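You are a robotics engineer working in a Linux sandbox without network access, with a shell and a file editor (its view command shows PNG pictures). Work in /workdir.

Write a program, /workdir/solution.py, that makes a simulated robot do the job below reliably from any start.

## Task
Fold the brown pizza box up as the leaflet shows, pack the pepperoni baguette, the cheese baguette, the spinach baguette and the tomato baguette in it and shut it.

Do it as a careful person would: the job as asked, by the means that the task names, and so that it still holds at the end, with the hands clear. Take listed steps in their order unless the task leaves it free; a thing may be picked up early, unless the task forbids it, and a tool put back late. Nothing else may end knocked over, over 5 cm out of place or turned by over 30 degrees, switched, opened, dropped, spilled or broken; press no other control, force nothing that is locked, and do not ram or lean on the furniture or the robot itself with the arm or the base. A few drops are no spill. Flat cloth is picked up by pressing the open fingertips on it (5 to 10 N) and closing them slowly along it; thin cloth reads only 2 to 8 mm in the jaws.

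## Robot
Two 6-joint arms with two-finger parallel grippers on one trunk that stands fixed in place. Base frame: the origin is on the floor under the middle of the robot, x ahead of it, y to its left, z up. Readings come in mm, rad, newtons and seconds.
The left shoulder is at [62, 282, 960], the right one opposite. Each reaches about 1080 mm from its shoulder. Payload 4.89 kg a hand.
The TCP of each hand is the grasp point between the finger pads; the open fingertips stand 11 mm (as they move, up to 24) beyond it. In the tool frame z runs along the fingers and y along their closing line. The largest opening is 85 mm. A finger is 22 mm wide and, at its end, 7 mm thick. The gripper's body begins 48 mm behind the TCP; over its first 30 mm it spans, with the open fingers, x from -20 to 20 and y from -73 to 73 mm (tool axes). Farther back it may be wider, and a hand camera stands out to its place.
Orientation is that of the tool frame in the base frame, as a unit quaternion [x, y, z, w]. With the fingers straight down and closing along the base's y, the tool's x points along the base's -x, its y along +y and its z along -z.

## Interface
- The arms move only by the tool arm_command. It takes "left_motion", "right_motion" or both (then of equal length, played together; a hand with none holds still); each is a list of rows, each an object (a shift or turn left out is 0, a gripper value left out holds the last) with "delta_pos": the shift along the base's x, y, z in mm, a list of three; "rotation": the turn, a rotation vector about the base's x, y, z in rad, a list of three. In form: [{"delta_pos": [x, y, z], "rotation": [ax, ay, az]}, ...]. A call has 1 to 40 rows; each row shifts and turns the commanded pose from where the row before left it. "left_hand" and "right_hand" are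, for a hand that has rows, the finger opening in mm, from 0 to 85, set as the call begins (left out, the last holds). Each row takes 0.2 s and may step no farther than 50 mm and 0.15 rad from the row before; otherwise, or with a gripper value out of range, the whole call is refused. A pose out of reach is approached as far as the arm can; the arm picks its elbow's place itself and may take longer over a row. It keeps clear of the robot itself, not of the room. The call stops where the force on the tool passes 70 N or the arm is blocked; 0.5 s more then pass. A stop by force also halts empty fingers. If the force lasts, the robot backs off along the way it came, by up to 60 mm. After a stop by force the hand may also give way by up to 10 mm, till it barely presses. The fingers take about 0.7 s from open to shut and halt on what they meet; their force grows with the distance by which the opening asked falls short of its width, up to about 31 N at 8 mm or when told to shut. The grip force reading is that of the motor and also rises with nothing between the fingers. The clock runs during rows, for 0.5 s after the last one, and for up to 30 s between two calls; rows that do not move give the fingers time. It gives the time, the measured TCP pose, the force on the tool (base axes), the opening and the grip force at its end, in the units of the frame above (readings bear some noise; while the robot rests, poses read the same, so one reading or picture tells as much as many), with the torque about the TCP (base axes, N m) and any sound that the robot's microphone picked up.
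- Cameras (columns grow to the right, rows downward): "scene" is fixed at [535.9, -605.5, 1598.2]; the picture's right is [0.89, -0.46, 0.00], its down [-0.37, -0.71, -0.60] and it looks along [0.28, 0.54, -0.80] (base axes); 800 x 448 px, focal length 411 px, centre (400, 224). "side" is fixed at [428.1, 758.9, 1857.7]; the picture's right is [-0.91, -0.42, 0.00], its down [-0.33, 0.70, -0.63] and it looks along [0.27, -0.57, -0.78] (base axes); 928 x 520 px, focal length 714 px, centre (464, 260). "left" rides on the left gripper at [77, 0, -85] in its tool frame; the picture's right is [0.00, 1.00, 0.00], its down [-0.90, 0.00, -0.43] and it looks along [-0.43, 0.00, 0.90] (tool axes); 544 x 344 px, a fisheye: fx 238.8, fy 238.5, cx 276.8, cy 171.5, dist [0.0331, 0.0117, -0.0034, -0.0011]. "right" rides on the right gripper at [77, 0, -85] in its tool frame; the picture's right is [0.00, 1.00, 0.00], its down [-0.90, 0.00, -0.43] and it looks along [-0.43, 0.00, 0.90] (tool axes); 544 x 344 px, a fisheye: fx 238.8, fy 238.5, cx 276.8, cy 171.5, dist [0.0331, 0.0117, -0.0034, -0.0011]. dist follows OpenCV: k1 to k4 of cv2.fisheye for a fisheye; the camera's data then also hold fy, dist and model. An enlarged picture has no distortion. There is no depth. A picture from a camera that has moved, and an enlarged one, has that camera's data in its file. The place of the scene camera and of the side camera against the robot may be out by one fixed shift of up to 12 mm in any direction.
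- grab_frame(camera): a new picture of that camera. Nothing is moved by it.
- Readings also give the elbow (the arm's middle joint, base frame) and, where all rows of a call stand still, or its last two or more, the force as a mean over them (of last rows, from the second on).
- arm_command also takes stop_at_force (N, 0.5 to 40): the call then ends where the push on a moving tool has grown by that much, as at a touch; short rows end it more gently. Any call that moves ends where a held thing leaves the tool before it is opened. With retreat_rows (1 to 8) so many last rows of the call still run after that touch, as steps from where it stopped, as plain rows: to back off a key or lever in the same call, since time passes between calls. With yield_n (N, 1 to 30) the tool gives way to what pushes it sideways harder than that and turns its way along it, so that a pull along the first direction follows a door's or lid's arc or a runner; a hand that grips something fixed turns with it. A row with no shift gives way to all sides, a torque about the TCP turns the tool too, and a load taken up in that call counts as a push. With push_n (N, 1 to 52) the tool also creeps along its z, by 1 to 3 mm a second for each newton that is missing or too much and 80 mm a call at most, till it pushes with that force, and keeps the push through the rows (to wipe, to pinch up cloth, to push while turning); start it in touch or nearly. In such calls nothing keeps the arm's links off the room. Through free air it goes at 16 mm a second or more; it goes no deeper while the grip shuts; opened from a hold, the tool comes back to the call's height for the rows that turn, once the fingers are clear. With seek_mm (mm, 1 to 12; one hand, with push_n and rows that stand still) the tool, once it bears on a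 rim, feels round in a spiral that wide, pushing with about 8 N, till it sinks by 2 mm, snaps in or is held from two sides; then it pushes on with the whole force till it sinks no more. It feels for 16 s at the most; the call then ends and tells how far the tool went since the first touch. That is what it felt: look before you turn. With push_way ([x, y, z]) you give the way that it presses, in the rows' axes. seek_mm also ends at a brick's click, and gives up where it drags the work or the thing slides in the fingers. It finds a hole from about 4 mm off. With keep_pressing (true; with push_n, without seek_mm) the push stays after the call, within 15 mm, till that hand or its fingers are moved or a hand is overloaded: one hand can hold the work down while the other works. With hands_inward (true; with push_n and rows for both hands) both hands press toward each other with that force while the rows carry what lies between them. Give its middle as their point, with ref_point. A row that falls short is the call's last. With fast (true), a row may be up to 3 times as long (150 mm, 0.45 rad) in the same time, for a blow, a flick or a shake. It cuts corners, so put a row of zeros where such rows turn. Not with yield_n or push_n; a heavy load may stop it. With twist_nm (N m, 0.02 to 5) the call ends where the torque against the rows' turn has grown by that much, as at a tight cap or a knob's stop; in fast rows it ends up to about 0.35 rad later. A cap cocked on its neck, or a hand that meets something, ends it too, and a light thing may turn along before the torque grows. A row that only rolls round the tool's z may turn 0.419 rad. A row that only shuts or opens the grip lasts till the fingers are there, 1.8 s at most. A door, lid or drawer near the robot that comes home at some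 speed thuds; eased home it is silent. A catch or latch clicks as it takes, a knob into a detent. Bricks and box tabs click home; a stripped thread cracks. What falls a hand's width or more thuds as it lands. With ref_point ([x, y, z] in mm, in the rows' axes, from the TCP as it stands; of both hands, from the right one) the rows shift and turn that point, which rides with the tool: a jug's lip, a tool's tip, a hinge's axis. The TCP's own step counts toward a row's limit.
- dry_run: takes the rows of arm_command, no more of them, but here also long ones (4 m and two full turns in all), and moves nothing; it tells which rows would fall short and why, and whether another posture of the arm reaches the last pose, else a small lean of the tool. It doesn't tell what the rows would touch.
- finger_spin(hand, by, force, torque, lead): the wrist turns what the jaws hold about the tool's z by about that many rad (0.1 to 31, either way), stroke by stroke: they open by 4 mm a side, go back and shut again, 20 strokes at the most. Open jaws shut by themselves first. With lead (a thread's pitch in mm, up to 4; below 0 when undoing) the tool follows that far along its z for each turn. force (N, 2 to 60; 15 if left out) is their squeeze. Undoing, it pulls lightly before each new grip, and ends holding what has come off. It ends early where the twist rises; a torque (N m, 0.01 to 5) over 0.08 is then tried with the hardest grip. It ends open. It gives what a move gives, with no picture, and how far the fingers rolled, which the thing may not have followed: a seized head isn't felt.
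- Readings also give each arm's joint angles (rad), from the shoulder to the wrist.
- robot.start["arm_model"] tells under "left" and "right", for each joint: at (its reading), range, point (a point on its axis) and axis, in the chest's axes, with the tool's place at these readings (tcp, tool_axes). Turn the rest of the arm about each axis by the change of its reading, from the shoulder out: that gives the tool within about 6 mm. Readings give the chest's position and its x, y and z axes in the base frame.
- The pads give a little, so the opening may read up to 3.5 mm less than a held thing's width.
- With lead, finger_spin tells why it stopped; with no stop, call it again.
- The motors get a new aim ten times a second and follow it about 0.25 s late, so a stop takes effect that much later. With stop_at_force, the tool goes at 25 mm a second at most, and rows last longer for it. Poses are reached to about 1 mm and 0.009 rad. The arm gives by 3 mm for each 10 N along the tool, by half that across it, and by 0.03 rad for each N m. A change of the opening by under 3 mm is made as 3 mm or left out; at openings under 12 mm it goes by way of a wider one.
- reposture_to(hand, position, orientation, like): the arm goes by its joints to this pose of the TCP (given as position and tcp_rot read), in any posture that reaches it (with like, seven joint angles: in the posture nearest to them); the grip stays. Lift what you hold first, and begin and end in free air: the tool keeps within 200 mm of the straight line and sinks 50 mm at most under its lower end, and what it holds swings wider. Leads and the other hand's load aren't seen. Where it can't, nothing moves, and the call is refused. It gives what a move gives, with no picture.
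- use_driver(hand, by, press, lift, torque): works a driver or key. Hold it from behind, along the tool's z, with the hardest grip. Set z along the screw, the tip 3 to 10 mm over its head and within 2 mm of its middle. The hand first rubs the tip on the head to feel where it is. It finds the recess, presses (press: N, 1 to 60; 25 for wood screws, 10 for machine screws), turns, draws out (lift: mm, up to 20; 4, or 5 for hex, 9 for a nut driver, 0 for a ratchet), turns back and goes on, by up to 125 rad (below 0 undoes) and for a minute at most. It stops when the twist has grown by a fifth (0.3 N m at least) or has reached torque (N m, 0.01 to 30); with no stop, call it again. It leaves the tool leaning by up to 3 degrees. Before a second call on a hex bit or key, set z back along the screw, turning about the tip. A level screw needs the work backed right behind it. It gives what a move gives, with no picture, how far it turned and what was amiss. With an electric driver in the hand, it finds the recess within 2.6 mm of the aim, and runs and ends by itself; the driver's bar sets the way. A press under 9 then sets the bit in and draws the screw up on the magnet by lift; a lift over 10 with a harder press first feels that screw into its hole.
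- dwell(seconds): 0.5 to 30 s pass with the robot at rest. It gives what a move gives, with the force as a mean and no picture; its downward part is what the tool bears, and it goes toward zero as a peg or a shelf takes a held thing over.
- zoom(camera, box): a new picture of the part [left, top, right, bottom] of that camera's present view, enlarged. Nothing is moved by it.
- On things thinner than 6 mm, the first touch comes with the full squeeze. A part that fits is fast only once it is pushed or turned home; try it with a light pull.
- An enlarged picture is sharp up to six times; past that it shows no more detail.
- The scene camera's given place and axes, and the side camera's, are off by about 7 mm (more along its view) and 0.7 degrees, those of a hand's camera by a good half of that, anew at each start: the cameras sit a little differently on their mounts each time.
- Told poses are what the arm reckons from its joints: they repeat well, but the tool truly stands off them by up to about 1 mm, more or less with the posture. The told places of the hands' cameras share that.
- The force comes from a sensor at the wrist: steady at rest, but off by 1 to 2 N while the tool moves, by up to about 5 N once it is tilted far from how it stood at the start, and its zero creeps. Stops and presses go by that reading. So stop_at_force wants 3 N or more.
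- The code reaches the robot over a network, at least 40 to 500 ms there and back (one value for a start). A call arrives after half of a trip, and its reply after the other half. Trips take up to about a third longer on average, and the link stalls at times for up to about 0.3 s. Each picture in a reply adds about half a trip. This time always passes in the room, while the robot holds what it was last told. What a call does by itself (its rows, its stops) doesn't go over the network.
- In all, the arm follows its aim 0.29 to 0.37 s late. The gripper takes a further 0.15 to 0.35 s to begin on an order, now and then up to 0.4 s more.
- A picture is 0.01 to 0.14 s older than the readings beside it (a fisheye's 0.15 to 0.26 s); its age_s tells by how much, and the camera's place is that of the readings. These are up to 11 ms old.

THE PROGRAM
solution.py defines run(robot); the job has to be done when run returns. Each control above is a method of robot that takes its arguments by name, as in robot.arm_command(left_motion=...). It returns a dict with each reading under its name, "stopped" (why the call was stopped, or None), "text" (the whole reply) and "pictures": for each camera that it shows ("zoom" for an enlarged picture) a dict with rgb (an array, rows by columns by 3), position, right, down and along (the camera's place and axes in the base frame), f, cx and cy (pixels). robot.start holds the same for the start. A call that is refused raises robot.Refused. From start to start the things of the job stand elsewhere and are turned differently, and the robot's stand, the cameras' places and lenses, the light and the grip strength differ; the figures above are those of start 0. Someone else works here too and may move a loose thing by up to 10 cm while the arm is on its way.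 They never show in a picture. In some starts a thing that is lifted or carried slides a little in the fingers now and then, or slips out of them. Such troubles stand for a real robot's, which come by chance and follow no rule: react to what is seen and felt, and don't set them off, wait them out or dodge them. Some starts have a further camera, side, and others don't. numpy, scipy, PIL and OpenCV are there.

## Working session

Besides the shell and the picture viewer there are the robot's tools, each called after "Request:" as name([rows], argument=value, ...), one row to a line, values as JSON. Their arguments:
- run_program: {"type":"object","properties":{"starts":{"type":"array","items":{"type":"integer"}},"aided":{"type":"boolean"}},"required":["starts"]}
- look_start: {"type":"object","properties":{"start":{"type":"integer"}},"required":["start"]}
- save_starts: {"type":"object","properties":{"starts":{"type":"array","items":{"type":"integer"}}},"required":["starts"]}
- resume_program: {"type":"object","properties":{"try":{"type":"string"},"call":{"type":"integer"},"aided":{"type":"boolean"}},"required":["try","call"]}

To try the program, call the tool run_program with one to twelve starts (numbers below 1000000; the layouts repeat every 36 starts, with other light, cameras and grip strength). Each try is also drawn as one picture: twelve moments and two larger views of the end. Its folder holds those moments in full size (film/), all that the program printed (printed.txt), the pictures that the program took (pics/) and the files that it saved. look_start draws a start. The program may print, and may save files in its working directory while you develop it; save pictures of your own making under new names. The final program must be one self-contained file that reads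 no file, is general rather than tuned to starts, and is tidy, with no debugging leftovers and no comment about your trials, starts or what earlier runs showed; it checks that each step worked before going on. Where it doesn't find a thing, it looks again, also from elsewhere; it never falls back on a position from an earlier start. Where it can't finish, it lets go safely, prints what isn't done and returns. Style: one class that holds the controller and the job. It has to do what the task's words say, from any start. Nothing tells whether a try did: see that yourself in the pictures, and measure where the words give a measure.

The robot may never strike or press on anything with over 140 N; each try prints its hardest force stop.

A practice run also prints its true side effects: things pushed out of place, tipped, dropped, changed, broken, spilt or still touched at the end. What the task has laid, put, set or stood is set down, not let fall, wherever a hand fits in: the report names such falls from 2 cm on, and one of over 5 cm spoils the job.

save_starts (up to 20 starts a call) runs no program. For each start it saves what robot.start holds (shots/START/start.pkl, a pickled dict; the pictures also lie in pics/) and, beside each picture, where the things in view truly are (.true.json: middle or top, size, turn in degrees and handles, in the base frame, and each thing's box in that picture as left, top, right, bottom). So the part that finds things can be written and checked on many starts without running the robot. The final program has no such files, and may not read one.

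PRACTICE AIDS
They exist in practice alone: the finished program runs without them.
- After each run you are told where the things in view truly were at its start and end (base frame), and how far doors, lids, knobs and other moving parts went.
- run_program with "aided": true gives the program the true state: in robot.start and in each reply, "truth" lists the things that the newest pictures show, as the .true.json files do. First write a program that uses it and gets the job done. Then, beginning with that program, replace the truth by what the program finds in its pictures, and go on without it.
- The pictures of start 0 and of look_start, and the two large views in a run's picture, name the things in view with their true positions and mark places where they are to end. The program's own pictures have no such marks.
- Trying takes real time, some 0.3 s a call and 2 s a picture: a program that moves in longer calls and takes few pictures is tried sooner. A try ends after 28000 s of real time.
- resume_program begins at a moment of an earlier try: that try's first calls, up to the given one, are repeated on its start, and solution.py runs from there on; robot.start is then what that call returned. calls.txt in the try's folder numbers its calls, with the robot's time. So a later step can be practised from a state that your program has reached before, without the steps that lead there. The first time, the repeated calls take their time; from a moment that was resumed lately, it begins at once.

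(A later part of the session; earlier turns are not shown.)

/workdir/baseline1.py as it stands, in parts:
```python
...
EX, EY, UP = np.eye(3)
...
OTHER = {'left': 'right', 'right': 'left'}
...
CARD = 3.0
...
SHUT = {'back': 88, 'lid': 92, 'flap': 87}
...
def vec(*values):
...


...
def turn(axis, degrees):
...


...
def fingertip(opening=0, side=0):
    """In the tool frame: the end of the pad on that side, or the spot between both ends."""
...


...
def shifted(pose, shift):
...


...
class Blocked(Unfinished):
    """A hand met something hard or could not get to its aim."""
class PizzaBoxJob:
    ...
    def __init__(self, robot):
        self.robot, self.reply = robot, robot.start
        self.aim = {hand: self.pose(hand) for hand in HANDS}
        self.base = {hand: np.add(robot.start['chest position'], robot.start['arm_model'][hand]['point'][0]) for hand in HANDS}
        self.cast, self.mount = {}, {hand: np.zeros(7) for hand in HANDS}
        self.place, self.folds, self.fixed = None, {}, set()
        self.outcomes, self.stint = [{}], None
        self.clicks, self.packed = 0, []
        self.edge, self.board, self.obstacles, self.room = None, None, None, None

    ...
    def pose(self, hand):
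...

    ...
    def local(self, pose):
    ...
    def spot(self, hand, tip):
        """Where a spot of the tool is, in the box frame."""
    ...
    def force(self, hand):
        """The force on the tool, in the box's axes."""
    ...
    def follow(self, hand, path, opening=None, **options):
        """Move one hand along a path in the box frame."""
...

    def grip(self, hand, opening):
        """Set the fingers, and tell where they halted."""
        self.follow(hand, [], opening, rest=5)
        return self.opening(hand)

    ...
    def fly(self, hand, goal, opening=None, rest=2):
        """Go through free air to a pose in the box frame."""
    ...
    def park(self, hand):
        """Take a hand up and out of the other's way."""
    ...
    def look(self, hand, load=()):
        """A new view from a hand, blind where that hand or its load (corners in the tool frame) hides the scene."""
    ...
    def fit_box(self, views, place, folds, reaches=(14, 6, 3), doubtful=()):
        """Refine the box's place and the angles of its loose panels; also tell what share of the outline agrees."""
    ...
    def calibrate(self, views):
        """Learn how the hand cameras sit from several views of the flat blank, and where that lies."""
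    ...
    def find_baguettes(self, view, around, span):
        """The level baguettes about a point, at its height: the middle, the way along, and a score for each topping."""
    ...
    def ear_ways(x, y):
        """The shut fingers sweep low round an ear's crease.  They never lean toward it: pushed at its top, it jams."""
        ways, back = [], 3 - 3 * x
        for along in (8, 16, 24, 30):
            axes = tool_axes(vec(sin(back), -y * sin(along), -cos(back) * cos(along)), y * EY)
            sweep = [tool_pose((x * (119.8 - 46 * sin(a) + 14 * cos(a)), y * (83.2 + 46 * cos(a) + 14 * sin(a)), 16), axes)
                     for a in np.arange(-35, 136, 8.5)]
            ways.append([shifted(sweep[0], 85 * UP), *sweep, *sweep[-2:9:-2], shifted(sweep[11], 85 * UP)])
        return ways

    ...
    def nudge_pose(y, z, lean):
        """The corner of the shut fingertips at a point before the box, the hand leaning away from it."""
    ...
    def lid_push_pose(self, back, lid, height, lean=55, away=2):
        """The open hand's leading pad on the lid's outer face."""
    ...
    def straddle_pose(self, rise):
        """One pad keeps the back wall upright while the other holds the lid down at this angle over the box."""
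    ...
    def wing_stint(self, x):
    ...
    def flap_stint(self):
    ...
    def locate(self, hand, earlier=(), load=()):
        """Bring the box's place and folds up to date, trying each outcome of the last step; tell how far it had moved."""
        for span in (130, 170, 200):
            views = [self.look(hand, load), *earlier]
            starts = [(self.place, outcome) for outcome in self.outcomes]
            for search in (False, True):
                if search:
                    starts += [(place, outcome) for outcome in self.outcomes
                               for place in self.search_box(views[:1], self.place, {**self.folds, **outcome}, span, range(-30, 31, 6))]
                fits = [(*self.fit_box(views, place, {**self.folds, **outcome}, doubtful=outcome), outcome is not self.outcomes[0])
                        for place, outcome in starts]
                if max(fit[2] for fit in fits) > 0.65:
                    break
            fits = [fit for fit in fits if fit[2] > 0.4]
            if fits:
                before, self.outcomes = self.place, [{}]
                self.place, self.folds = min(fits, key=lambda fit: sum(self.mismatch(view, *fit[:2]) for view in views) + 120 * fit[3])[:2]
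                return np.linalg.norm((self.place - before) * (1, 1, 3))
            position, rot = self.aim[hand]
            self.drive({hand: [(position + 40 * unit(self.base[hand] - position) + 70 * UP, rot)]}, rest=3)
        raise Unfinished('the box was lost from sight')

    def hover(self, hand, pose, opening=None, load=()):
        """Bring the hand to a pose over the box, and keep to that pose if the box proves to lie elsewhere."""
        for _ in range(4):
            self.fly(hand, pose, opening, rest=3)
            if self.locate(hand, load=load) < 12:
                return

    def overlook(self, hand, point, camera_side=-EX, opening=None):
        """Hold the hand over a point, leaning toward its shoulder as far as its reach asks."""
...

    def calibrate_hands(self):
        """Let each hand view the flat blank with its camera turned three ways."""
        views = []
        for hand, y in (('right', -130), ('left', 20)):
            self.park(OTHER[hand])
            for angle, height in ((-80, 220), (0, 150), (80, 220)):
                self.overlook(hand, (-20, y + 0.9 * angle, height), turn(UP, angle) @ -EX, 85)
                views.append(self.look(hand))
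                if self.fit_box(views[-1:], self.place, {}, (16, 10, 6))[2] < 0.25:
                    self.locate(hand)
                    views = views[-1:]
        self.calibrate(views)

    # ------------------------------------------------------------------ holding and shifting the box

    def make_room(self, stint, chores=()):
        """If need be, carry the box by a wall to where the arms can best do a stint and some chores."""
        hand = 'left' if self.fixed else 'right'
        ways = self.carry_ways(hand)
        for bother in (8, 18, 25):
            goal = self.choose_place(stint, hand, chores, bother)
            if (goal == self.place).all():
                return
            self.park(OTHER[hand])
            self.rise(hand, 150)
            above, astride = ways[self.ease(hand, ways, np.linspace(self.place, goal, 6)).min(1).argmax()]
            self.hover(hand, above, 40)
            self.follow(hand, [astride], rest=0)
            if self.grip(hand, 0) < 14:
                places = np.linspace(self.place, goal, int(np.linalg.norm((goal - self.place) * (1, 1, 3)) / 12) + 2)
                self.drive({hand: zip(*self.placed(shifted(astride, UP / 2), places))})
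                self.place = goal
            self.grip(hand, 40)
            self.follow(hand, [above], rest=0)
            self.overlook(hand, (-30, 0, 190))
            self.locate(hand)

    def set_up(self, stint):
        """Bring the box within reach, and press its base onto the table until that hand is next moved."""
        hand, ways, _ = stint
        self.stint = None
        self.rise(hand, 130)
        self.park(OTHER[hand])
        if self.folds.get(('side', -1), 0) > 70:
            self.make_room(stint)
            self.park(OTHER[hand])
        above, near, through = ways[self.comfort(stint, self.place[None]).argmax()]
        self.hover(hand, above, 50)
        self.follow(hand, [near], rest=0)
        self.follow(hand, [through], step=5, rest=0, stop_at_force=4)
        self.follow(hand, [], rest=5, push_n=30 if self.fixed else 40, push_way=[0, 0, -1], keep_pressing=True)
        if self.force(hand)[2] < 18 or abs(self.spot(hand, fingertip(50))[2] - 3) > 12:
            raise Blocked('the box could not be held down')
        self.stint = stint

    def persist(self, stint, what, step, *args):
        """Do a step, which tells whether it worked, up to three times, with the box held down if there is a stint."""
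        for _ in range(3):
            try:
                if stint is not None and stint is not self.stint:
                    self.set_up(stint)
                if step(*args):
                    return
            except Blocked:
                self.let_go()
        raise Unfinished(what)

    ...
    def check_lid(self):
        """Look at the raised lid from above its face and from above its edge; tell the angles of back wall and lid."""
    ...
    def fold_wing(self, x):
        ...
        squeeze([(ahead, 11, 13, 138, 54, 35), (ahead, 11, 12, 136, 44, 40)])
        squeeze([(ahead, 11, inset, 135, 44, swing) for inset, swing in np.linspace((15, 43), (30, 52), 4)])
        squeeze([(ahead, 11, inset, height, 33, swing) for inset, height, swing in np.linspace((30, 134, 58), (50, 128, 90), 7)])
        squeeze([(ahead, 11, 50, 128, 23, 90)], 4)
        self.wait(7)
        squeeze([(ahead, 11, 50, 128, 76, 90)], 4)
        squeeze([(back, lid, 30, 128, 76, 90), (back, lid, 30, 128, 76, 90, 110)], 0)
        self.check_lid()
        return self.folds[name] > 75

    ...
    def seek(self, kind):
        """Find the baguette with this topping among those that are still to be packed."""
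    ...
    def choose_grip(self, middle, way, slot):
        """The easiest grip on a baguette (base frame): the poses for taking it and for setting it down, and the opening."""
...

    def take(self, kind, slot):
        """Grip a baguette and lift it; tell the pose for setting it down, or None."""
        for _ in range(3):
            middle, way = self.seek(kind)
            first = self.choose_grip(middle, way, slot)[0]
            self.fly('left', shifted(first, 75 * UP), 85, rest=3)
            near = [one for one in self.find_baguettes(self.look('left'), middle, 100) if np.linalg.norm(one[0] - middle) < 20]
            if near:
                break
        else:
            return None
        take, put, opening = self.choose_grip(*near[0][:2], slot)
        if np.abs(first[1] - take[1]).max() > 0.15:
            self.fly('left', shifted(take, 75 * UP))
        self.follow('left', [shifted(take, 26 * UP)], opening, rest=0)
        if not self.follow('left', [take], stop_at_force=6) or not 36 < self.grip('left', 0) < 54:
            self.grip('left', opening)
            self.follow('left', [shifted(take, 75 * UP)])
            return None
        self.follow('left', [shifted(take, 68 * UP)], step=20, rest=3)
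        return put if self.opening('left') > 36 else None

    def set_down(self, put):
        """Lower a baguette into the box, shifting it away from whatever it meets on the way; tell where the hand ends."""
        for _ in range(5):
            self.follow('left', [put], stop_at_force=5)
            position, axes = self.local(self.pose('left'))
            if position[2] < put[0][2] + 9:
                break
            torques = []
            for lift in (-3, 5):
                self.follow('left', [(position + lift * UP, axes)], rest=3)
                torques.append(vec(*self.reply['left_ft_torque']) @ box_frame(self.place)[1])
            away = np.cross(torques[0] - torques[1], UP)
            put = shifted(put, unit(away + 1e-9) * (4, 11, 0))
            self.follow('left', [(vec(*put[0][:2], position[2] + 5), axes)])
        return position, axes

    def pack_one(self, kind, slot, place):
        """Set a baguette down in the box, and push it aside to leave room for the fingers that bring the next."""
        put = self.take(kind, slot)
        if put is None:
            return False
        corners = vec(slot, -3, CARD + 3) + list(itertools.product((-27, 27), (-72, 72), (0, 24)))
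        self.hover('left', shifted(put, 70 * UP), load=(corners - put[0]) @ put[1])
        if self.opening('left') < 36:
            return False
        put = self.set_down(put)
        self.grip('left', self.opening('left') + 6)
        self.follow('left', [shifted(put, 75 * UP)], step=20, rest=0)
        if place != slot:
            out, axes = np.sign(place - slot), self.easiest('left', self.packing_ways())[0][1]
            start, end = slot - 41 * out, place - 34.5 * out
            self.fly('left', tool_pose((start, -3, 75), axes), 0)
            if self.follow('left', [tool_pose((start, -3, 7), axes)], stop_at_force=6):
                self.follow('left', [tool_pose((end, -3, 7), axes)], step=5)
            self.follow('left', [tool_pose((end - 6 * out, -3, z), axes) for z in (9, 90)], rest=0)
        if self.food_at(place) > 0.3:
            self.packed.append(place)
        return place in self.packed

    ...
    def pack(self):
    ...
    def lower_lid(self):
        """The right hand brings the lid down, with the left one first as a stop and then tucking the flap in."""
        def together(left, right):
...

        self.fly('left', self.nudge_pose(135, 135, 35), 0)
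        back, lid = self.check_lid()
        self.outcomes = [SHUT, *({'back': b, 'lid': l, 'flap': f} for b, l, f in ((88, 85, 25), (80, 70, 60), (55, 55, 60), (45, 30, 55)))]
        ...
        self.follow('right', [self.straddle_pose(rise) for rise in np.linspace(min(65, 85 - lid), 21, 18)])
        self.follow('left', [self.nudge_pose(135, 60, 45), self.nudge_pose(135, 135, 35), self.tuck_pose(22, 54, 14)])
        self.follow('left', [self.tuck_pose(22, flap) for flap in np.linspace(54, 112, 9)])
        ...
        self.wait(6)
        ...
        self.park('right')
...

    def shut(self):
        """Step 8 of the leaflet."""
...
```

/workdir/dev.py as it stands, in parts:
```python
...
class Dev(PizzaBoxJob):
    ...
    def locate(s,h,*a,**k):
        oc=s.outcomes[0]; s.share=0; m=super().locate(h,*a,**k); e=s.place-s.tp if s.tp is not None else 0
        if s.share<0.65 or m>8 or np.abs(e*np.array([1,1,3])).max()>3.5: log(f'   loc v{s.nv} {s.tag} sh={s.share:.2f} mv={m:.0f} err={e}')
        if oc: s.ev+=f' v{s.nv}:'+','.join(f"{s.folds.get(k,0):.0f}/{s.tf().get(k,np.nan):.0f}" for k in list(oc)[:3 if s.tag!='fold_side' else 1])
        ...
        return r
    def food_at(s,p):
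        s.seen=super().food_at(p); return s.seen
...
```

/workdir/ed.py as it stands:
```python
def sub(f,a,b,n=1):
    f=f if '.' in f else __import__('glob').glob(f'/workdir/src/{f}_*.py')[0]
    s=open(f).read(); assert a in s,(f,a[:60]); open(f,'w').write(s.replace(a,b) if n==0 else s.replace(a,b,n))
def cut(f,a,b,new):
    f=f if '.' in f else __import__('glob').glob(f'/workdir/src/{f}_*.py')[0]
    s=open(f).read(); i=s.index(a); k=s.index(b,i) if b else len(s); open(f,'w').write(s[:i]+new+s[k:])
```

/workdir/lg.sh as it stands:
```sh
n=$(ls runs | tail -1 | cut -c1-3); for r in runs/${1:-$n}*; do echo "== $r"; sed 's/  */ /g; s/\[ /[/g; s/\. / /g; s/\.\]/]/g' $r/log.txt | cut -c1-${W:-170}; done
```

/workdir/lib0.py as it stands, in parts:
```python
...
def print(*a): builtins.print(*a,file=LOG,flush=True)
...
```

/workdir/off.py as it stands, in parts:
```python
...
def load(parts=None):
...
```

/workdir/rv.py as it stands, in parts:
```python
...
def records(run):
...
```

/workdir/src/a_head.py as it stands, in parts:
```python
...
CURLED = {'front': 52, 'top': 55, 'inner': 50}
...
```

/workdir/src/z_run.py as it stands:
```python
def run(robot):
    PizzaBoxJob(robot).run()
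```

View /workdir/v/a.png

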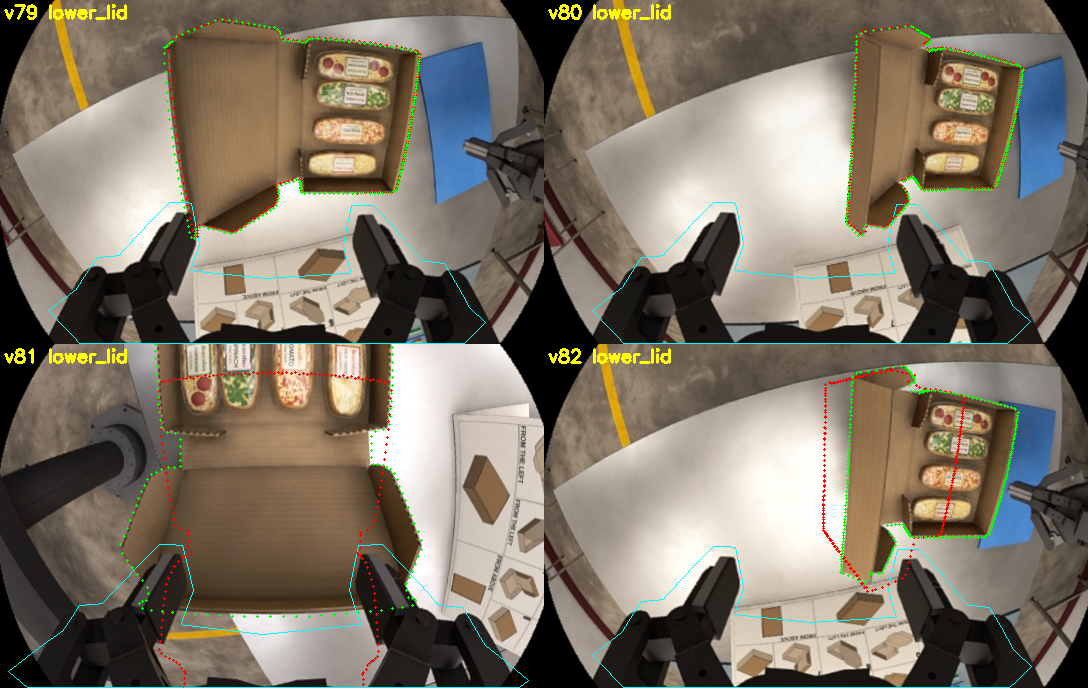

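Request:
resume_program(try="076_start11", call=407, aided=true)

```text
start 11: the program ran to its end; ended at 1036 s after 23 calls; force stops 0; side effects: none; picture: runs/082_start11/film.png
truly, at the start (base frame, mm): brown pizza box middle [784.0, -180.0, 741.0], turned 166.0 degrees; pepperoni baguette middle [686.0, 139.0, 757.0], turned -79.0 degrees; brown pizza box inside top [784.0, -182.0, 743.0], turned 166.0 degrees; cheese baguette middle [765.0, 152.0, 757.0], turned -84.0 degrees; spinach baguette middle [844.0, 165.0, 757.0], turned -80.0 degrees; tomato baguette middle [923.0, 177.0, 757.0], turned -82.0 degrees; brown pizza box right back ear middle [616.0, -253.0, 741.0], turned to 0.0 degrees (shut 90.0, open 0.0); brown pizza box right lid wing middle [598.0, -365.0, 741.0], turned to 0.0 degrees (shut 90.0, open 0.0); brown pizza box right side middle [643.0, -144.0, 741.0], turned to 0.0 degrees (shut 90.0, open 0.0); brown pizza box back wall middle [757.0, -290.0, 741.0], turned to -0.0 degrees (shut 90.0, open 0.0); brown pizza box lid middle [730.0, -395.0, 741.0], turned to 0.0 degrees (shut 90.0, open 0.0); brown pizza box right front ear middle [671.0, -35.0, 741.0], turned to -0.0 degrees (shut 90.0, open 0.0); baguette board middle [805.0, 158.0, 744.0], turned -81.0 degrees; brown pizza box lid flap middle [705.0, -495.0, 741.0], turned to 0.0 degrees (shut 90.0, open 0.0); brown pizza box front wall middle [812.0, -70.0, 741.0], turned to -0.0 degrees (shut 90.0, open 0.0); brown pizza box wall top middle [820.0, -41.0, 741.0], turned to -0.0 degrees (shut 90.0, open 0.0)
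truly, at the end (base frame, mm): brown pizza box middle [754.0, -9.0, 741.0], turned 170.0 degrees; pepperoni baguette middle [669.0, 3.0, 752.0], turned -100.0 degrees; brown pizza box inside top [754.0, -11.0, 743.0], turned 170.0 degrees; cheese baguette middle [834.0, -35.0, 752.0], turned -100.0 degrees; spinach baguette middle [715.0, -5.0, 752.0], turned -101.0 degrees; tomato baguette middle [775.0, -17.0, 752.0], turned -101.0 degrees; brown pizza box lid flap middle [723.0, -182.0, 930.0], turned to 103.0 degrees (shut 90.0, open 0.0); brown pizza box lid middle [726.0, -168.0, 852.0], turned to 19.6 degrees (shut 90.0, open 0.0); brown pizza box right lid wing middle [611.0, -130.0, 864.0], turned to 74.8 degrees (shut 90.0, open 0.0); brown pizza box left lid wing middle [841.0, -171.0, 864.0], turned to 91.5 degrees (shut 90.0, open 0.0); brown pizza box back wall middle [735.0, -113.0, 760.0], turned to 44.1 degrees (shut 90.0, open 0.0); brown pizza box right back ear middle [650.0, -78.0, 769.0], turned to 85.3 degrees (shut 90.0, open 0.0); brown pizza box left back ear middle [828.0, -109.0, 769.0], turned to 85.5 degrees (shut 90.0, open 0.0); brown pizza box right side middle [636.0, 12.0, 768.0], turned to 88.6 degrees (shut 90.0, open 0.0); brown pizza box wall top middle [769.0, 73.0, 795.0], turned to 80.2 degrees (shut 90.0, open 0.0); brown pizza box left side middle [872.0, -30.0, 768.0], turned to 88.7 degrees (shut 90.0, open 0.0)
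truly, parts that move: brown pizza box right back ear turns from 90 (shut) to 0 (open) degrees: 0 at the start, -27.9 to 136.8 on the way, 85.3 at the end; brown pizza box right lid wing turns from 90 (shut) to 0 (open) degrees: 0 at the start, -0.3 to 145.6 on the way, 74.8 at the end; brown pizza box right side turns from 90 (shut) to 0 (open) degrees: 0 at the start, 0 to 146.9 on the way, 88.6 at the end; brown pizza box back wall turns from 90 (shut) to 0 (open) degrees: -0 at the start, -0 to 90.6 on the way, 44.1 at the end; brown pizza box lid turns from 90 (shut) to 0 (open) degrees: 0 at the start, 0 to 40.3 on the way, 19.6 at the end; brown pizza box right front ear turns from 90 (shut) to 0 (open) degrees: -0 at the start, -27.9 to 136.7 on the way, 89.9 at the end; brown pizza box lid flap turns from 90 (shut) to 0 (open) degrees: 0 at the start, -11.8 to 172 on the way, 103 at the end; brown pizza box front wall turns from 90 (shut) to 0 (open) degrees: -0 at the start, -0 to 90.5 on the way, 89.6 at the end
```

```bash
cd /workdir && cut -c1-200 runs/082_start11/log.txt; W=160 sh lg.sh 076_start11 | sed -n '14,22p'
```

```text
  . 1 l [ -0.4 142.  128.3] F[-1.1 -0.8 -2.4] o0.0 r [-165.9 -512.1  329. ] F[-0.3  0.  -0.7] o84.7 back=38 lid=13 w+=92 
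  . 2 l [ -0.4 142.  128.5] F[-0.7 -0.8 -2.4] o0.0 r [   0.5 -130.3  303.1] F[-0.5 -0.  -0.5] o84.7 back=38 lid=13 flap=55 w+=92 
  . 4 l [ -0.4 142.1 128.5] F[-0.3 -1.  -2.1] o0.0 r [  -0.1 -270.   313.9] F[-0.2  0.8 -0.5] o84.7 back=38 lid=13 flap=55 w+=92 
  . 6 l [-0.6 95.5 34.5] F[-1.   0.2 -2.7] o0.0 r [  -0.5 -269.1  313.9] F[-0.6  0.6 -0.7] o84.7 back=38 lid=13 flap=55 w+=92 
  . 7 l [-0.6 95.5 34.7] F[-1.3  0.2 -2. ] o0.0 r [   0.5 -339.3  159.7] F[-0.3 -1.  -1.2] o76.0 back=38 lid=13 flap=55 w+=92 
  . 8 l [-0.8 95.7 34.6] F[-1.5 -0.8 -1.9] o0.0 r [   0.  -268.4  100.7] F[ 0.4 -1.6 -0.7] o76.0 back=38 lid=13 flap=55 w-=77 w+=92 
  . 9 l [-0.6 95.6 34.6] F[-1.3 -0.9 -2.1] o0.0 r [  -0.3 -127.1  171.2] F[-0.  -1.5 -1.3] o76.0 back=38 lid=20 flap=55 w-=77 w+=92 
  . 10 l [-0.6 95.5 34.7] F[-1.4 -0.7 -2. ] o0.0 r [  0.5 -86.8  90.1] F[ 0.3 -1.5 -0.1] o76.0 back=88 lid=24 flap=55 w-=77 w+=92 
  . 11 l [-0.2 98.7 35.5] F[-0.9  6.9 -2.4] o0.0 r [  1.9 -58.9  71.1] F[ -1.4 -15.2  13.2] o78.8 back=91 lid=40 flap=55 w-=77 w+=92 
  . 12 l [  0.1 108.5 105.2] F[-0.6 -0.8 -1.4] o0.0 r [  0.9 -55.6  65. ] F[ 0.2 -2.3  2.6] o77.5 back=90 lid=40 flap=55 w-=77 w+=92 
  . 13 l [ 0.3 75.6 79. ] F[-0.6 -0.9 -1.3] o0.0 r [  1.  -55.4  65. ] F[-0.1 -2.6  2.2] o77.5 back=90 lid=40 flap=55 w-=77 w+=92 
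  . 14 l [-0.4 78.9 61.2] F[ 0.2 -0.3  0.6] o0.0 r [  2.1 -53.3  63.4] F[-1.  -8.6 13.7] o78.1 back=90 lid=40 flap=60 w-=77 w+=92 
  . 15 l [  0.4  63.7 119.3] F[0.3 2.5 0.6] o0.0 r [  1.5 -53.3  57. ] F[ 0.8 -6.2  4.1] o75.6 back=86 lid=18 flap=120 w-=75 w+=92 
  . 16 l [ 0.3 64.4 56.5] F[0.4 5.2 2.4] o0.0 r [  1.6 -53.1  54.9] F[ -0.5 -11.2   7.8] o75.2 back=90 lid=15 flap=172 w-=75 w+=92 
  . 17 l [ 0.4 64.6 56.5] F[0.1 5.2 2.3] o0.0 r [  1.6 -52.7  54.8] F[ -0.4 -10.6   7. ] o75.2 back=90 lid=15 flap=172 w-=75 w+=92 
  . 18 l [ 0.1 62.8 54.9] F[ 0.3 -0.8 -0.4] o0.0 r [   0.4 -182.   241.9] F[-0.3 -0.5 -0.9] o75.2 back=44 lid=15 flap=103 w-=75 w+=92 
  . 19 l [ -0.   63.  166.6] F[ 0.  -0.4 -0.8] o0.0 r [   0.5 -182.1  241.9] F[-0.3 -0.4 -0.7] o75.2 back=44 lid=20 flap=103 w-=75 w+=92 
  . 20 l [  0.1  63.  166.5] F[-0.3 -0.1 -0.6] o0.0 r [   0.4 -182.1  286.7] F[ 0.  -0.1 -1.2] o75.2 back=44 lid=20 flap=103 w-=75 w+=92 
  . 21 l [  0.1  63.  166.5] F[-0.  -0.3 -0.9] o0.0 r [-166.7 -510.8  325.7] F[ 0.1  0.5 -0.9] o75.2 back=44 lid=20 flap=103 w-=75 w+=92 
  . 22 l [ -0.4 -20.4 212.5] F[ 0.1 -0.2  0.1] o85.1 r [-166.8 -510.9  325.7] F[-0.1 -0.2 -0.6] o75.2 back=44 lid=20 flap=103 w-=75 w+=92 
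   loc v3 x sh=1.00 mv=82 err=[-0.2  2.4 -0.2]
False
end 430 s-=89 s+=89 e-+=90 e++=90 e--=85 e+-=86 front=90 top=80 inner=99 back=44 lid=20 flap=103 w-=75 w+=92 pep[-86.  -3.  12.] 0 che[ 83. -11.  12.] 0 spi[-39.  -3.  12.] -1 tom[22. -4. 12.] -1
81 fold_ears done t=334 err [-0.9 1.2 0 ]
 131 raise_front ok edge[0 -2.2 0.7] pre=5.0 v35:44/44,45/43 
 182 heard: click, click
 147 lock_front ok H 
131 fold_front done t=438 err [-2.2 -0.2 -0.2]
 192 raise_lid ok edge[0 -0.9 0 ] pre=3.9 v39:40/40,14/15 
184 fold_back done t=514 err [-1.9 -0.6 0.2]
 221 fold_wing-1 ok v42:40/40,13/15 v44:40/41,14/27,78/77 
 plan [761.2 -208.6 7.7]->[761.2 -208.6 -27.3] v=183 m=24 [] 0.6s
```

```bash
cd /workdir && W=200 sh lg.sh 076_start3 | tail -9; python - <<'E'
from rv import *
R=records('076_start3')
for i,r in R.items():
    if r['tag']=='pack_one' and 365<r['call']<400: print(i,r['call'],r['pose'][0].round(),r['o'],r['T']['tomato baguette']['centre'],r['T']['tomato baguette']['yaw'])
E
sed -n '369,385p' runs/076_start3/calls.txt | awk '{printf "%s:%s:%s ", $1, $2, substr($4,1,1)}'; for r in runs/076* runs/072* runs/069*; do grep -h "fold_wing" $r/log.txt | sed 's/.*,//' | tr '\n' ' '; done
```

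```text
 309 pack_onepe ok lean=0 o=62 m=3 pep e=1,-0,1 seen=0.73 
 329 pack_onech ok lean=0 o=62 m=3 che e=-1,-1,0 seen=0.80 
 349 pack_onesp ok lean=0 o=62 m=3 spi e=1,-1,-1 seen=0.96 
 369 pack_oneto FAIL lean=0 o=62 m=3 tom e=-1,-1,1 seen=-1.00 pep[-81 -6 12] -1 che[81 -2 12] 1 spi[-34 -1 12] -2 s-=89 s+=89 e-+=90 e++=90 e--=85 e+-=85 front=90 top=80 inner=99 back=40 lid=12 flap=5
 378 pack_oneto ok lean=0 o=62 m=3 tom e=1,-0,-1 seen=0.60 
306 pack done t=1001 err [-1 0.7 -0.4]
 394 lower_lid ok v80:32/40,23/12 H v81:88/88,92/93,87/87 
394 shut done t=1073 err [-2.6 1.5 0.3] [699.4 -102.5 -20.7]
end 419 s-=89 s+=89 e-+=90 e++=90 e--=90 e+-=90 front=90 top=80 inner=99 back=88 lid=93 flap=87 w-=89 w+=91 pep[-85 -7 12] -3 che[85 -1 12] 1 spi[-38 -1 12] -1 tom[23 -4 12] 1
70 368 [ 694. -124.  895.] 85.2 [829.0, 169.0, 757.0] -175.0
71 369 [ 694. -124.  895.] 85.2 [829.0, 169.0, 757.0] -175.0
72 371 [814. 290. 964.] 85.2 [829.0, 169.0, 757.0] -175.0
73 373 [828. 170. 849.] 85.2 [829.0, 169.0, 757.0] -175.0
74 380 [814. 290. 965.] 85.2 [839.0, 266.0, 757.0] -170.0
75 382 [838. 266. 849.] 85.2 [839.0, 266.0, 757.0] -170.0
76 388 [ 722. -112.  842.] 46.0 [721.0, -114.0, 825.0] -110.0
77 393 [ 696. -123.  896.] 85.2 [723.0, -114.0, 752.0] -110.0
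78 394 [ 696. -123.  896.] 85.2 [723.0, -114.0, 752.0] -110.0
369:941.8:g 370:947.8:a 371:948.1:g 372:951.4:a 373:951.7:g 374:954.0:a 375:956.4:a 376:959.6:a 377:962.5:a 378:964.2:a 379:967.0:a 380:967.4:g 381:970.6:a 382:971.0:g 383:972.7:a 384:975.1:a 385:977.8:a 91/91  93/92  92/92  92/92  78/77  92/92  90/90  92/92  91/91  86/86  91/91  94/93  92/92  93/92  93/92  93/92  91/90  93/91  91/91  93/92  91/91  91/91  92/92  92/92  90/90  92/92  91/90  91/90  87/87  91/90  
```

```bash
cd /workdir && python - <<'E'
from rv import *
tiles=[]
for run in ('076_start3','076_start1','076_start4'):
    R=records(run)
    rs=[r for r in R.values() if r['tag']=='pack_one' and r['o']<60]
    for r in (rs[0],rs[-1]): tiles.append(cv2.resize(r['pic']['rgb'][:,:,::-1],None,fx=0.9,fy=0.9))
cv2.imwrite('v/a.png',np.vstack([np.hstack(tiles[0::2]),np.hstack(tiles[1::2])]))
E
```

```text
(no output)
```

View /workdir/v/a.png

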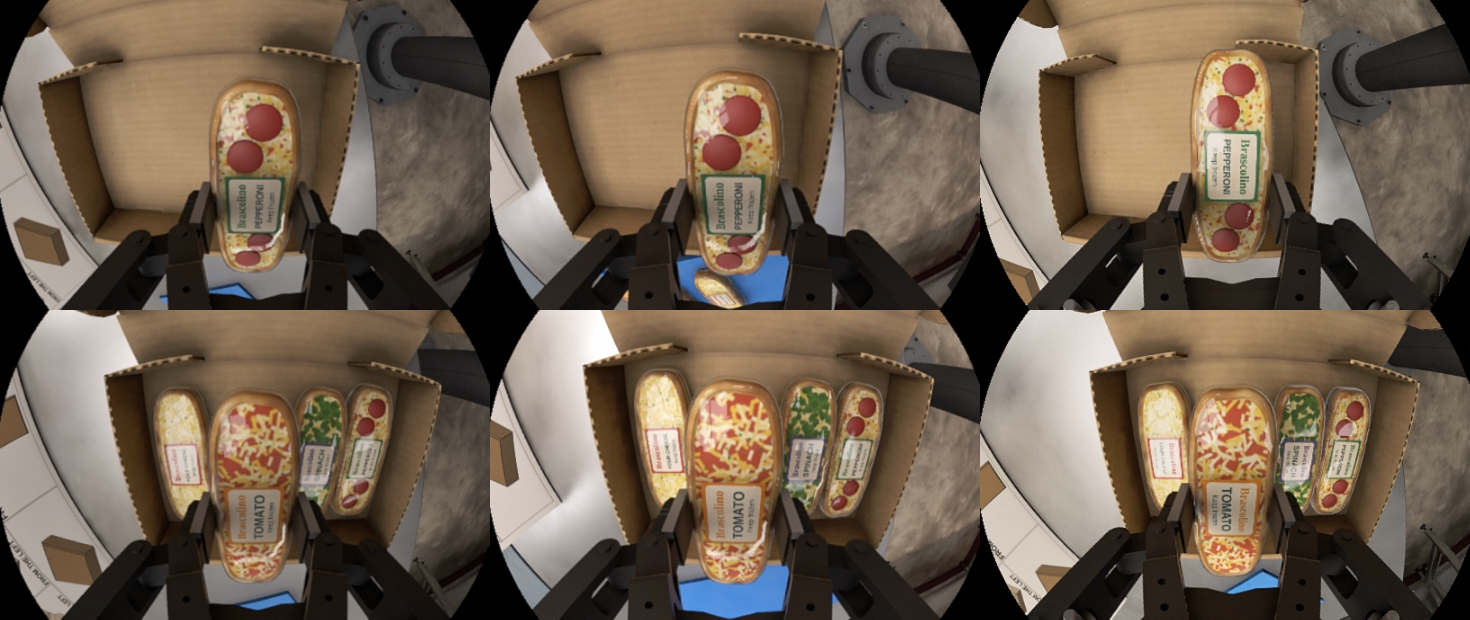

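```bash
cd /workdir && python - <<'E'
from ed import *
sub('g',"return self.folds[name] > 75","return self.folds[name] > 83")
sub('f',"for a in np.arange(-35, 136, 8.5)]","for a in np.linspace(-35, 135 if y > 0 else 148, 21)]")
sub('b','''    def grip(self, hand, opening):''','''    def creep(self, hand, path, limit=12):
        """Move one hand slowly along a path on which it should meet little resistance."""
        if not self.follow(hand, path, stop_at_force=limit):
            raise Blocked(f'the {hand} hand met something in its way')

    def grip(self, hand, opening):''')
sub('b','''        self.outcomes, self.stint = [{}], None
''','''        self.outcomes, self.stint, self.held_at = [{}], None, None
''') if 'self.outcomes, self.stint = [{}], None' in open('src/b_motion.py').read() else sub('a','self.outcomes, self.stint = [{}], None','self.outcomes, self.stint, self.held_at = [{}], None, None')
sub('g',"for span in (130, 170, 200):","for span, enough in ((130, 0.6), (170, 0.55), (200, 0.42)):")
sub('g',"if max(fit[2] for fit in fits) > 0.65:","if max(fit[2] for fit in fits) > 0.7:")
sub('g',"fits = [fit for fit in fits if fit[2] > 0.4]","fits = [fit for fit in fits if fit[2] > enough]")
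sub('g','''                return np.linalg.norm((self.place - before) * (1, 1, 3))
''','''                if self.stint and np.linalg.norm(self.spot(self.stint[0], fingertip(50)) - self.held_at) > 25:
                    raise Blocked('the box has slid under the hand that holds it')
                return np.linalg.norm((self.place - before) * (1, 1, 3))
''')
cut('g','''    def calibrate_hands(self):''','''    # ------------------------------------------------------------------ holding''','''    def view_blank(self):
        """Let each hand view the flat blank with its camera turned three ways; tell whether it lay still."""
        views = []
        for hand, y in (('right', -130), ('left', 20)):
            self.park(OTHER[hand])
            for angle, height in ((-80, 220), (0, 150), (80, 220)):
                self.overlook(hand, (-20, y + 0.9 * angle, height), turn(UP, angle) @ -EX, 85)
                views.append(self.look(hand))
                place, _, share = self.fit_box(views[-1:], self.place, {}, (16, 10, 6))
                if share < 0.25 or np.linalg.norm((place - self.place)[:2]) > 28:
                    self.locate(hand)
                    return False
        self.calibrate(views)
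        return True

    def calibrate_hands(self):
        self.persist(None, 'the blank could not be measured', self.view_blank)

''')
sub('g','''            self.follow(hand, [astride], rest=0)
            if self.grip(hand, 0) < 14:''','''            self.follow(hand, [shifted(astride, 45 * UP)], rest=0)
            if self.follow(hand, [astride], rest=0, stop_at_force=8) and 1 < self.grip(hand, 0) < 14:''')
sub('g','''        self.follow(hand, [near], rest=0)
''','''        self.follow(hand, [shifted(near, 45 * UP)], rest=0)
        self.creep(hand, [near])
''')
sub('g','''        if self.force(hand)[2] < 18 or abs(self.spot(hand, fingertip(50))[2] - 3) > 12:
''','''        self.held_at = self.spot(hand, fingertip(50))
        if self.force(hand)[2] < 18 or abs(self.held_at[2] - 3) > 12:
''')
sub('g','''        for _ in range(3):
            try:
                if stint''','''        for _ in range(4):
            try:
                if stint''')
sub('g','up to three times','up to four times')
# packing
cut('h','''    def take(self, kind, slot):''','''    def set_down(''','''    def offset(self, middle, way):
        """Look for a baguette about its last place; tell its middle and way, or None."""
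        found = self.find_baguettes(self.look('left'), middle, 100)
        near = [one[:2] for one in found if abs((one[0] - middle) @ np.cross(UP, way)) < 20]
        return near[0] if near else None

    def take(self, middle, way, slot):
        """Grip a baguette and lift it; tell the pose for setting it down, or None."""
        first = self.choose_grip(middle, way, slot)[0]
        self.fly('left', shifted(first, 75 * UP), 85, rest=3)
        seen = self.offset(middle, way)
        if seen is None:
            return None
        take, put, opening = self.choose_grip(*seen, slot)
        if np.abs(first[1] - take[1]).max() > 0.15:
            self.fly('left', shifted(take, 75 * UP))
        self.follow('left', [shifted(take, 50 * UP)], opening, rest=0)
        if not self.follow('left', [take], stop_at_force=6):
            take = shifted(self.local(self.pose('left')), 2 * UP)
            self.follow('left', [take])
        held = 36 < self.grip('left', 0) < 54
        if not held or np.linalg.norm((self.offset(*seen) or seen)[0] - seen[0]) > 13:
            self.grip('left', opening)
            self.follow('left', [shifted(take, 75 * UP)])
            return None
        self.follow('left', [shifted(take, 68 * UP)], step=20, rest=3)
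        return put if self.opening('left') > 36 else None

''')
cut('h','''    def pack_one(self, kind, slot, place):''','''        if place != slot:''','''    def bring(self, middle, way, slot):
        """Carry a baguette into the box; tell whether it was still in the hand when that was set down."""
        put = self.take(middle, way, slot)
        if put is None:
            return False
        corners = vec(slot, -3, CARD + 3) + list(itertools.product((-27, 27), (-72, 72), (0, 24)))
        self.hover('left', shifted(put, 70 * UP), load=(corners - put[0]) @ put[1])
        if self.opening('left') < 36:
            return False
        put = self.set_down(put)
        self.grip('left', max(self.opening('left'), 45) + 6)
        self.follow('left', [shifted(put, 75 * UP)], step=20, rest=0)
        return True

    def pack_one(self, kind, slot, place):
        """Set a baguette down in the box, and push it aside to leave room for the fingers that bring the next."""
        middle, way = self.seek(kind)
        (x, y, _), axes = self.local((middle, np.eye(3)))
        in_its_slot = abs(y + 3) < 14 and abs(axes @ way @ EX) < 0.2 and min(slot, place) - 9 < x < max(slot, place) + 9
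        if not in_its_slot and not self.bring(middle, way, slot):
            return False
''')
sub('h','''        put = self.set_down(put)
''','''        put = self.set_down(put)
''')
sub('h','''            start, end = slot - 41 * out, place - 34.5 * out
''','''            start, end = (x if in_its_slot else slot) - 41 * out, place - 34.5 * out
''')
sub('h','def offset(self, middle, way)','def look_again(self, middle, way)'); sub('h','self.offset(','self.look_again(',0)
# lid
cut('h','''        self.fly('left', self.nudge_pose(135, 135, 35), 0)
''','''        self.follow('left', [self.nudge_pose(135, 60, 45)''','''        ajar = [{'back': b, 'lid': l, 'flap': f} for b, l, f in ((88, 85, 25), (80, 70, 60), (55, 55, 60), (42, 20, 60), (20, 45, 65))]
        self.fly('left', self.nudge_pose(135, 135, 35), 0)
        self.outcomes = [{}, *ajar]
        back, lid = self.check_lid()
        self.outcomes = [SHUT, *ajar]
        self.follow('left', [self.nudge_pose(115, 75, 45)], rest=0)
        self.creep('left', [self.nudge_pose(y, 42, 45) for y in (100, 90)])
        self.fly('right', self.lid_push_pose(back, lid, 240, 55, 50), 76, rest=0)
        self.follow('right', [self.lid_push_pose(back, lid, 150, 55, 30)], rest=0)
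        self.creep('right', [self.lid_push_pose(*angles, 150) for angles in np.linspace((back, lid), (72, max(lid, 18)), 9)]
                   + [self.lid_push_pose(angle, max(lid, 20), height) for angle, height in ((78, 110), (84, 80), (90, 70))])
        self.creep('right', [self.straddle_pose(rise) for rise in np.linspace(np.clip(85 - lid, 21, 65), 21, 18)])
''')
E
sed -i "s/sub('b','''        self.outcomes.*//" /dev/null
python - <<'E'
from ed import *
sub('dev.py',"if s.share<0.65 or","if s.share<0.75 or")
sub('dev.py',"    def food_at(s,p):","""    def look_again(s,m,w):
        r=super().look_again(m,w); s.ev+=' la=None' if r is None else f' la={(r[0]-m)@w:.0f},{(r[0]-m)@np.cross(UP,w):.0f}'; return r
    def food_at(s,p):""")
E
cat > c1.py <<'E'
j.tag='x'
j.persist(j.wing_stint(-1),'w',j.fold_wing,-1)
E
python - <<'E'
import pickle,glob
print({k:v[0] for k,v in pickle.load(open(glob.glob('/workdir/runs/076_start11')[0]+'/states.pkl','rb')).items()})
E
```

```text
{'survey': 0, 'end': 407, 'calibrate_hands': 12, 'fold_sides': 26, 'fold_side-1': 31, 'fold_side1': 66, 'fold_ears': 81, 'fold_earri1-1': 81, 'fold_earri-1-1': 89, 'fold_earle-11': 115, 'fold_earle11': 123, 'fold_front': 131, 'raise_front': 131, 'lock_front': 147, 'fold_back': 184, 'raise_lid': 192, 'fold_lid': 213, 'fold_wing-1': 221, 'fold_wing1': 266, 'fold_flap': 301, 'pack': 318, 'pack_onepe': 331, 'pack_onech': 351, 'pack_onesp': 371, 'pack_oneto': 391, 'shut': 407, 'lower_lid': 407, "lower_lid'": 444}sed: couldn't edit /dev/null: not a regular file
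```

```bash
cd /workdir && python - <<'E'
from rv import *
R=records('076_start11'); print(R[44]['call'],R[44]['tag'])
E
cat > c1.py <<'E'
j.folds['wing',-1]=78
st=j.wing_stint(-1); j.stint=st; j.held_at=j.spot('left',fingertip(50))
_w=j.fold_wing
def fold_wing(x):
    j.tag='x' if x<0 else 'w'; return _w(x)
j.persist(st,'w',fold_wing,-1)
j.persist(j.wing_stint(1),'w',fold_wing,1)
j.persist(j.flap_stint(),'f',j.fold_flap)
j.pack(); j.shut()
E
python build.py from=076_start11:fold_wing-1 v=x,lower_lid vh=right va=back,lid,w- custom=c1.py
```

```text
248 fold_wing
resume runs/076_start11 221
1542 lines
```

Request:
resume_program(try="076_start11", call=248, aided=true)

```text
start 11: the program ran to its end; ended at 1105 s after 211 calls; force stops 0; side effects: none; picture: runs/083_start11/film.png
truly, at the start (base frame, mm): brown pizza box middle [784.0, -180.0, 741.0], turned 166.0 degrees; pepperoni baguette middle [686.0, 139.0, 757.0], turned -79.0 degrees; brown pizza box inside top [784.0, -182.0, 743.0], turned 166.0 degrees; cheese baguette middle [765.0, 152.0, 757.0], turned -84.0 degrees; spinach baguette middle [844.0, 165.0, 757.0], turned -80.0 degrees; tomato baguette middle [923.0, 177.0, 757.0], turned -82.0 degrees; brown pizza box right back ear middle [616.0, -253.0, 741.0], turned to 0.0 degrees (shut 90.0, open 0.0); brown pizza box right lid wing middle [598.0, -365.0, 741.0], turned to 0.0 degrees (shut 90.0, open 0.0); brown pizza box right side middle [643.0, -144.0, 741.0], turned to 0.0 degrees (shut 90.0, open 0.0); brown pizza box back wall middle [757.0, -290.0, 741.0], turned to -0.0 degrees (shut 90.0, open 0.0); brown pizza box lid middle [730.0, -395.0, 741.0], turned to 0.0 degrees (shut 90.0, open 0.0);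 brown pizza box right front ear middle [671.0, -35.0, 741.0], turned to -0.0 degrees (shut 90.0, open 0.0); baguette board middle [805.0, 158.0, 744.0], turned -81.0 degrees; brown pizza box lid flap middle [705.0, -495.0, 741.0], turned to 0.0 degrees (shut 90.0, open 0.0); brown pizza box front wall middle [812.0, -70.0, 741.0], turned to -0.0 degrees (shut 90.0, open 0.0); brown pizza box wall top middle [820.0, -41.0, 741.0], turned to -0.0 degrees (shut 90.0, open 0.0)
truly, at the end (base frame, mm): brown pizza box middle [715.0, -109.0, 741.0], turned 180.0 degrees; pepperoni baguette middle [628.0, -111.0, 752.0], turned -92.0 degrees; brown pizza box inside top [715.0, -111.0, 743.0], turned 180.0 degrees; spinach baguette middle [674.0, -112.0, 752.0], turned -91.0 degrees; tomato baguette middle [737.0, -111.0, 752.0], turned -91.0 degrees
truly, parts that move: brown pizza box right back ear turns from 90 (shut) to 0 (open) degrees: 0 at the start, -27.9 to 136.8 on the way, 89.5 at the end; brown pizza box right lid wing turns from 90 (shut) to 0 (open) degrees: 0 at the start, -0.3 to 153.3 on the way, 89.9 at the end; brown pizza box right side turns from 90 (shut) to 0 (open) degrees: 0 at the start, 0 to 146.9 on the way, 89.3 at the end; brown pizza box back wall turns from 90 (shut) to 0 (open) degrees: -0 at the start, -0 to 90.5 on the way, 88 at the end; brown pizza box lid turns from 90 (shut) to 0 (open) degrees: 0 at the start, 0 to 92.5 on the way, 92.5 at the end; brown pizza box right front ear turns from 90 (shut) to 0 (open) degrees: -0 at the start, -27.9 to 136.7 on the way, 89.6 at the end; brown pizza box lid flap turns from 90 (shut) to 0 (open) degrees: 0 at the start, -11.5 to 106.6 on the way, 87.4 at the end; brown pizza box front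 wall turns from 90 (shut) to 0 (open) degrees: -0 at the start, -0 to 90.5 on the way, 89.5 at the end
```

```bash
cd /workdir && sed 's/  */ /g' runs/083_start11/log.txt | cut -c1-170
```

```text
 . 1 r [ 0.3 -130.2 303.6] F[-0.6 -0. -0.3] o85.1 back=41 
 . 3 r [ -0.5 -269.8 313.9] F[-0.3 0.6 -0.8] o85.1 back=41 
 . 5 r [-182.5 -279.3 167.9] F[ 0.6 -0.7 0.2] o64.4 back=41 
 . 6 r [-125.4 -219.3 111.9] F[ 0. -0.6 0.5] o64.4 back=41 w-=77 
 . 7 r [-125.3 -153.9 160.6] F[ 0.4 -0.6 -0.1] o64.4 back=54 w-=77 
 . 8 r [-120.6 -154.8 161.9] F[-0.1 -0.5 0. ] o44.5 back=54 w-=77 
 . 9 r [-102. -150.7 163.7] F[-1. -0.1 0.5] o44.5 back=54 w-=104 
 . 10 r [ -72.3 -145.5 165.1] F[-1.9 -0.5 1. ] o33.6 back=54 lid=17 w-=138 
 . 11 r [ -71.6 -150.4 162.9] F[ 3.2 -1. 1.7] o23.2 back=53 lid=18 w-=153 
 . 12 r [ -71.7 -150.4 162.9] F[ 2.8 -1.2 1.8] o23.2 back=53 lid=18 w-=153 
 . 13 r [ -74.4 -125.8 175.5] F[-9.2 -2.3 5.9] o76.4 back=52 lid=29 w-=90 
 . 14 r [-155.5 -220.5 228.7] F[ 0.1 -0.2 -0.8] o76.4 back=41 lid=29 w-=90 
 . 15 r [-154.8 -220.7 288.7] F[-0. -0.2 -0.7] o76.4 back=41 lid=29 w-=90 
 . 16 r [ 0.9 -130.6 301.7] F[-0.3 -0.2 -0.4] o85.1 back=41 lid=29 w-=90 
 . 18 r [ 0.1 -270.2 313.9] F[-0.2 0.6 -0.3] o85.1 back=41 lid=29 w-=90 
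 221 fold_wing-1 ok v2:40/41,14/nan v4:40/41,15/29,90/90 
 plan [ 761.6 -208.2 7.9]->[ 736.6 -208.2 -27.1] v=158 m=25 [] 0.5s
 260 fold_wing1 ok v9:39/40,14/13 v11:40/41,15/23,93/93 
 plan [ 735.9 -209.8 -28.3]->[ 735.9 -209.8 -28.3] v=158 m=20 [] 0.5s
 296 fold_flap ok v14:39/41,16/23 v16:35/39,20/14,56/55 
 plan [ 736.5 -209.7 -28.2]->[ 711.5 -109.7 -0.2] v=134 m=25 [25] 0.3s
 327 pack_onepe ok la=0,0 la=-8,-0 lean=0 o=62 m=3 pep e=0,-1,1 seen=0.76 
 348 pack_onech ok la=0,0 la=-2,0 lean=0 o=62 m=3 che e=-0,0,0 seen=0.87 
 369 pack_onesp ok la=2,-2 la=-4,1 lean=0 o=62 m=3 spi e=0,-1,-1 seen=0.97 
 390 pack_oneto ok la=2,-2 la=-2,0 lean=0 o=62 m=3 tom e=1,0,1 seen=0.57 
 . 187 r [-260.8 -431.1 329.4] F[ 0.2 0. -0.7] o84.7 back=38 lid=13 w-=90 
 . 188 r [ -0.4 -129.6 303.6] F[-0.5 0.1 -0.5] o84.7 back=38 lid=13 w-=90 
 . 190 r [ -0.1 -270.5 313.8] F[-0. 0.6 -0.6] o84.7 back=38 lid=13 w-=90 
 . 192 r [ -1. -269.2 313.7] F[ 0.6 -0.1 -0.7] o84.7 back=38 lid=13 w-=90 
 . 193 r [ -1.1 -269.4 313.7] F[ 0.1 0.2 -0.6] o84.7 back=38 lid=13 w-=90 
 . 194 r [ 0.6 -336.1 162.6] F[-0.1 -1. -1.7] o76.0 back=38 lid=13 w-=90 
 . 195 r [ 0.1 -265.3 102.3] F[-0.3 -1.7 -1.2] o76.0 back=38 lid=13 w-=90 
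 . 196 r [ 0.6 -85. 91.2] F[-0.2 -2.2 -0.7] o76.0 back=88 lid=24 w-=90 
 . 197 r [ 1.3 -54. 63.7] F[-0.4 -2. 0.7] o76.0 back=90 lid=68 w-=90 
 . 198 r [ 0.3 -53.8 64.4] F[ 0.6 -2.1 0.3] o76.0 back=90 lid=68 w-=90 
 . 199 r [ 0.4 -54.8 63.7] F[-0.4 -4.1 -0.9] o76.4 back=88 lid=71 w-=90 
 . 200 r [ 1. -51.9 59.9] F[ 0.2 -4.6 5.7] o77.5 back=89 lid=79 w-=90 
 . 201 r [ 1. -51.9 57.2] F[ 0.3 -1.8 0.8] o76.0 back=90 lid=81 w-=90 
 . 202 r [ 1. -51.9 57.4] F[-0.2 -2.2 0.2] o76.0 back=88 lid=82 w-=90 
 . 203 r [ 1.2 -50.7 52.6] F[ 0.2 -1. -0.1] o76.0 back=88 lid=92 w-=90 
 . 204 r [ 1.2 -50.8 52.6] F[-0.2 -0.6 -0.1] o76.0 back=88 lid=92 w-=90 
 . 205 r [ 0.5 -182.2 244. ] F[-0.1 0. -1.4] o76.0 back=88 lid=92 w-=90 
 . 206 r [ 0.5 -181.9 243.9] F[ 0.1 -0.3 -1.4] o76.0 back=88 lid=92 w-=90 
 . 207 r [ 0.7 -182.1 288.7] F[-0.3 -0.4 -1.5] o76.0 back=88 lid=92 w-=90 
 . 208 r [-262.1 -428.1 327.7] F[-0.1 1. -0.7] o76.0 back=88 lid=92 w-=90 
 . 209 r [-262.5 -428.4 327.8] F[-0.5 0.5 -0.5] o76.0 back=88 lid=92 w-=90 
 407 lower_lid ok v44:34/38,19/13 H v45:88/88,92/92,87/87 
 . 211 r [-262.5 -429.5 327.9] F[ 0.3 -0.4 -0.9] o76.0 back=88 lid=92 w-=90 
end 432 s-=89 s+=89 e-+=90 e++=90 e--=90 e+-=90 front=90 top=80 inner=99 back=88 lid=92 flap=87 w-=90 w+=92 pep[-87. -2. 12.] -2 che[84. -3. 12.] -0 spi[-41. -3. 12.] -1 
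```

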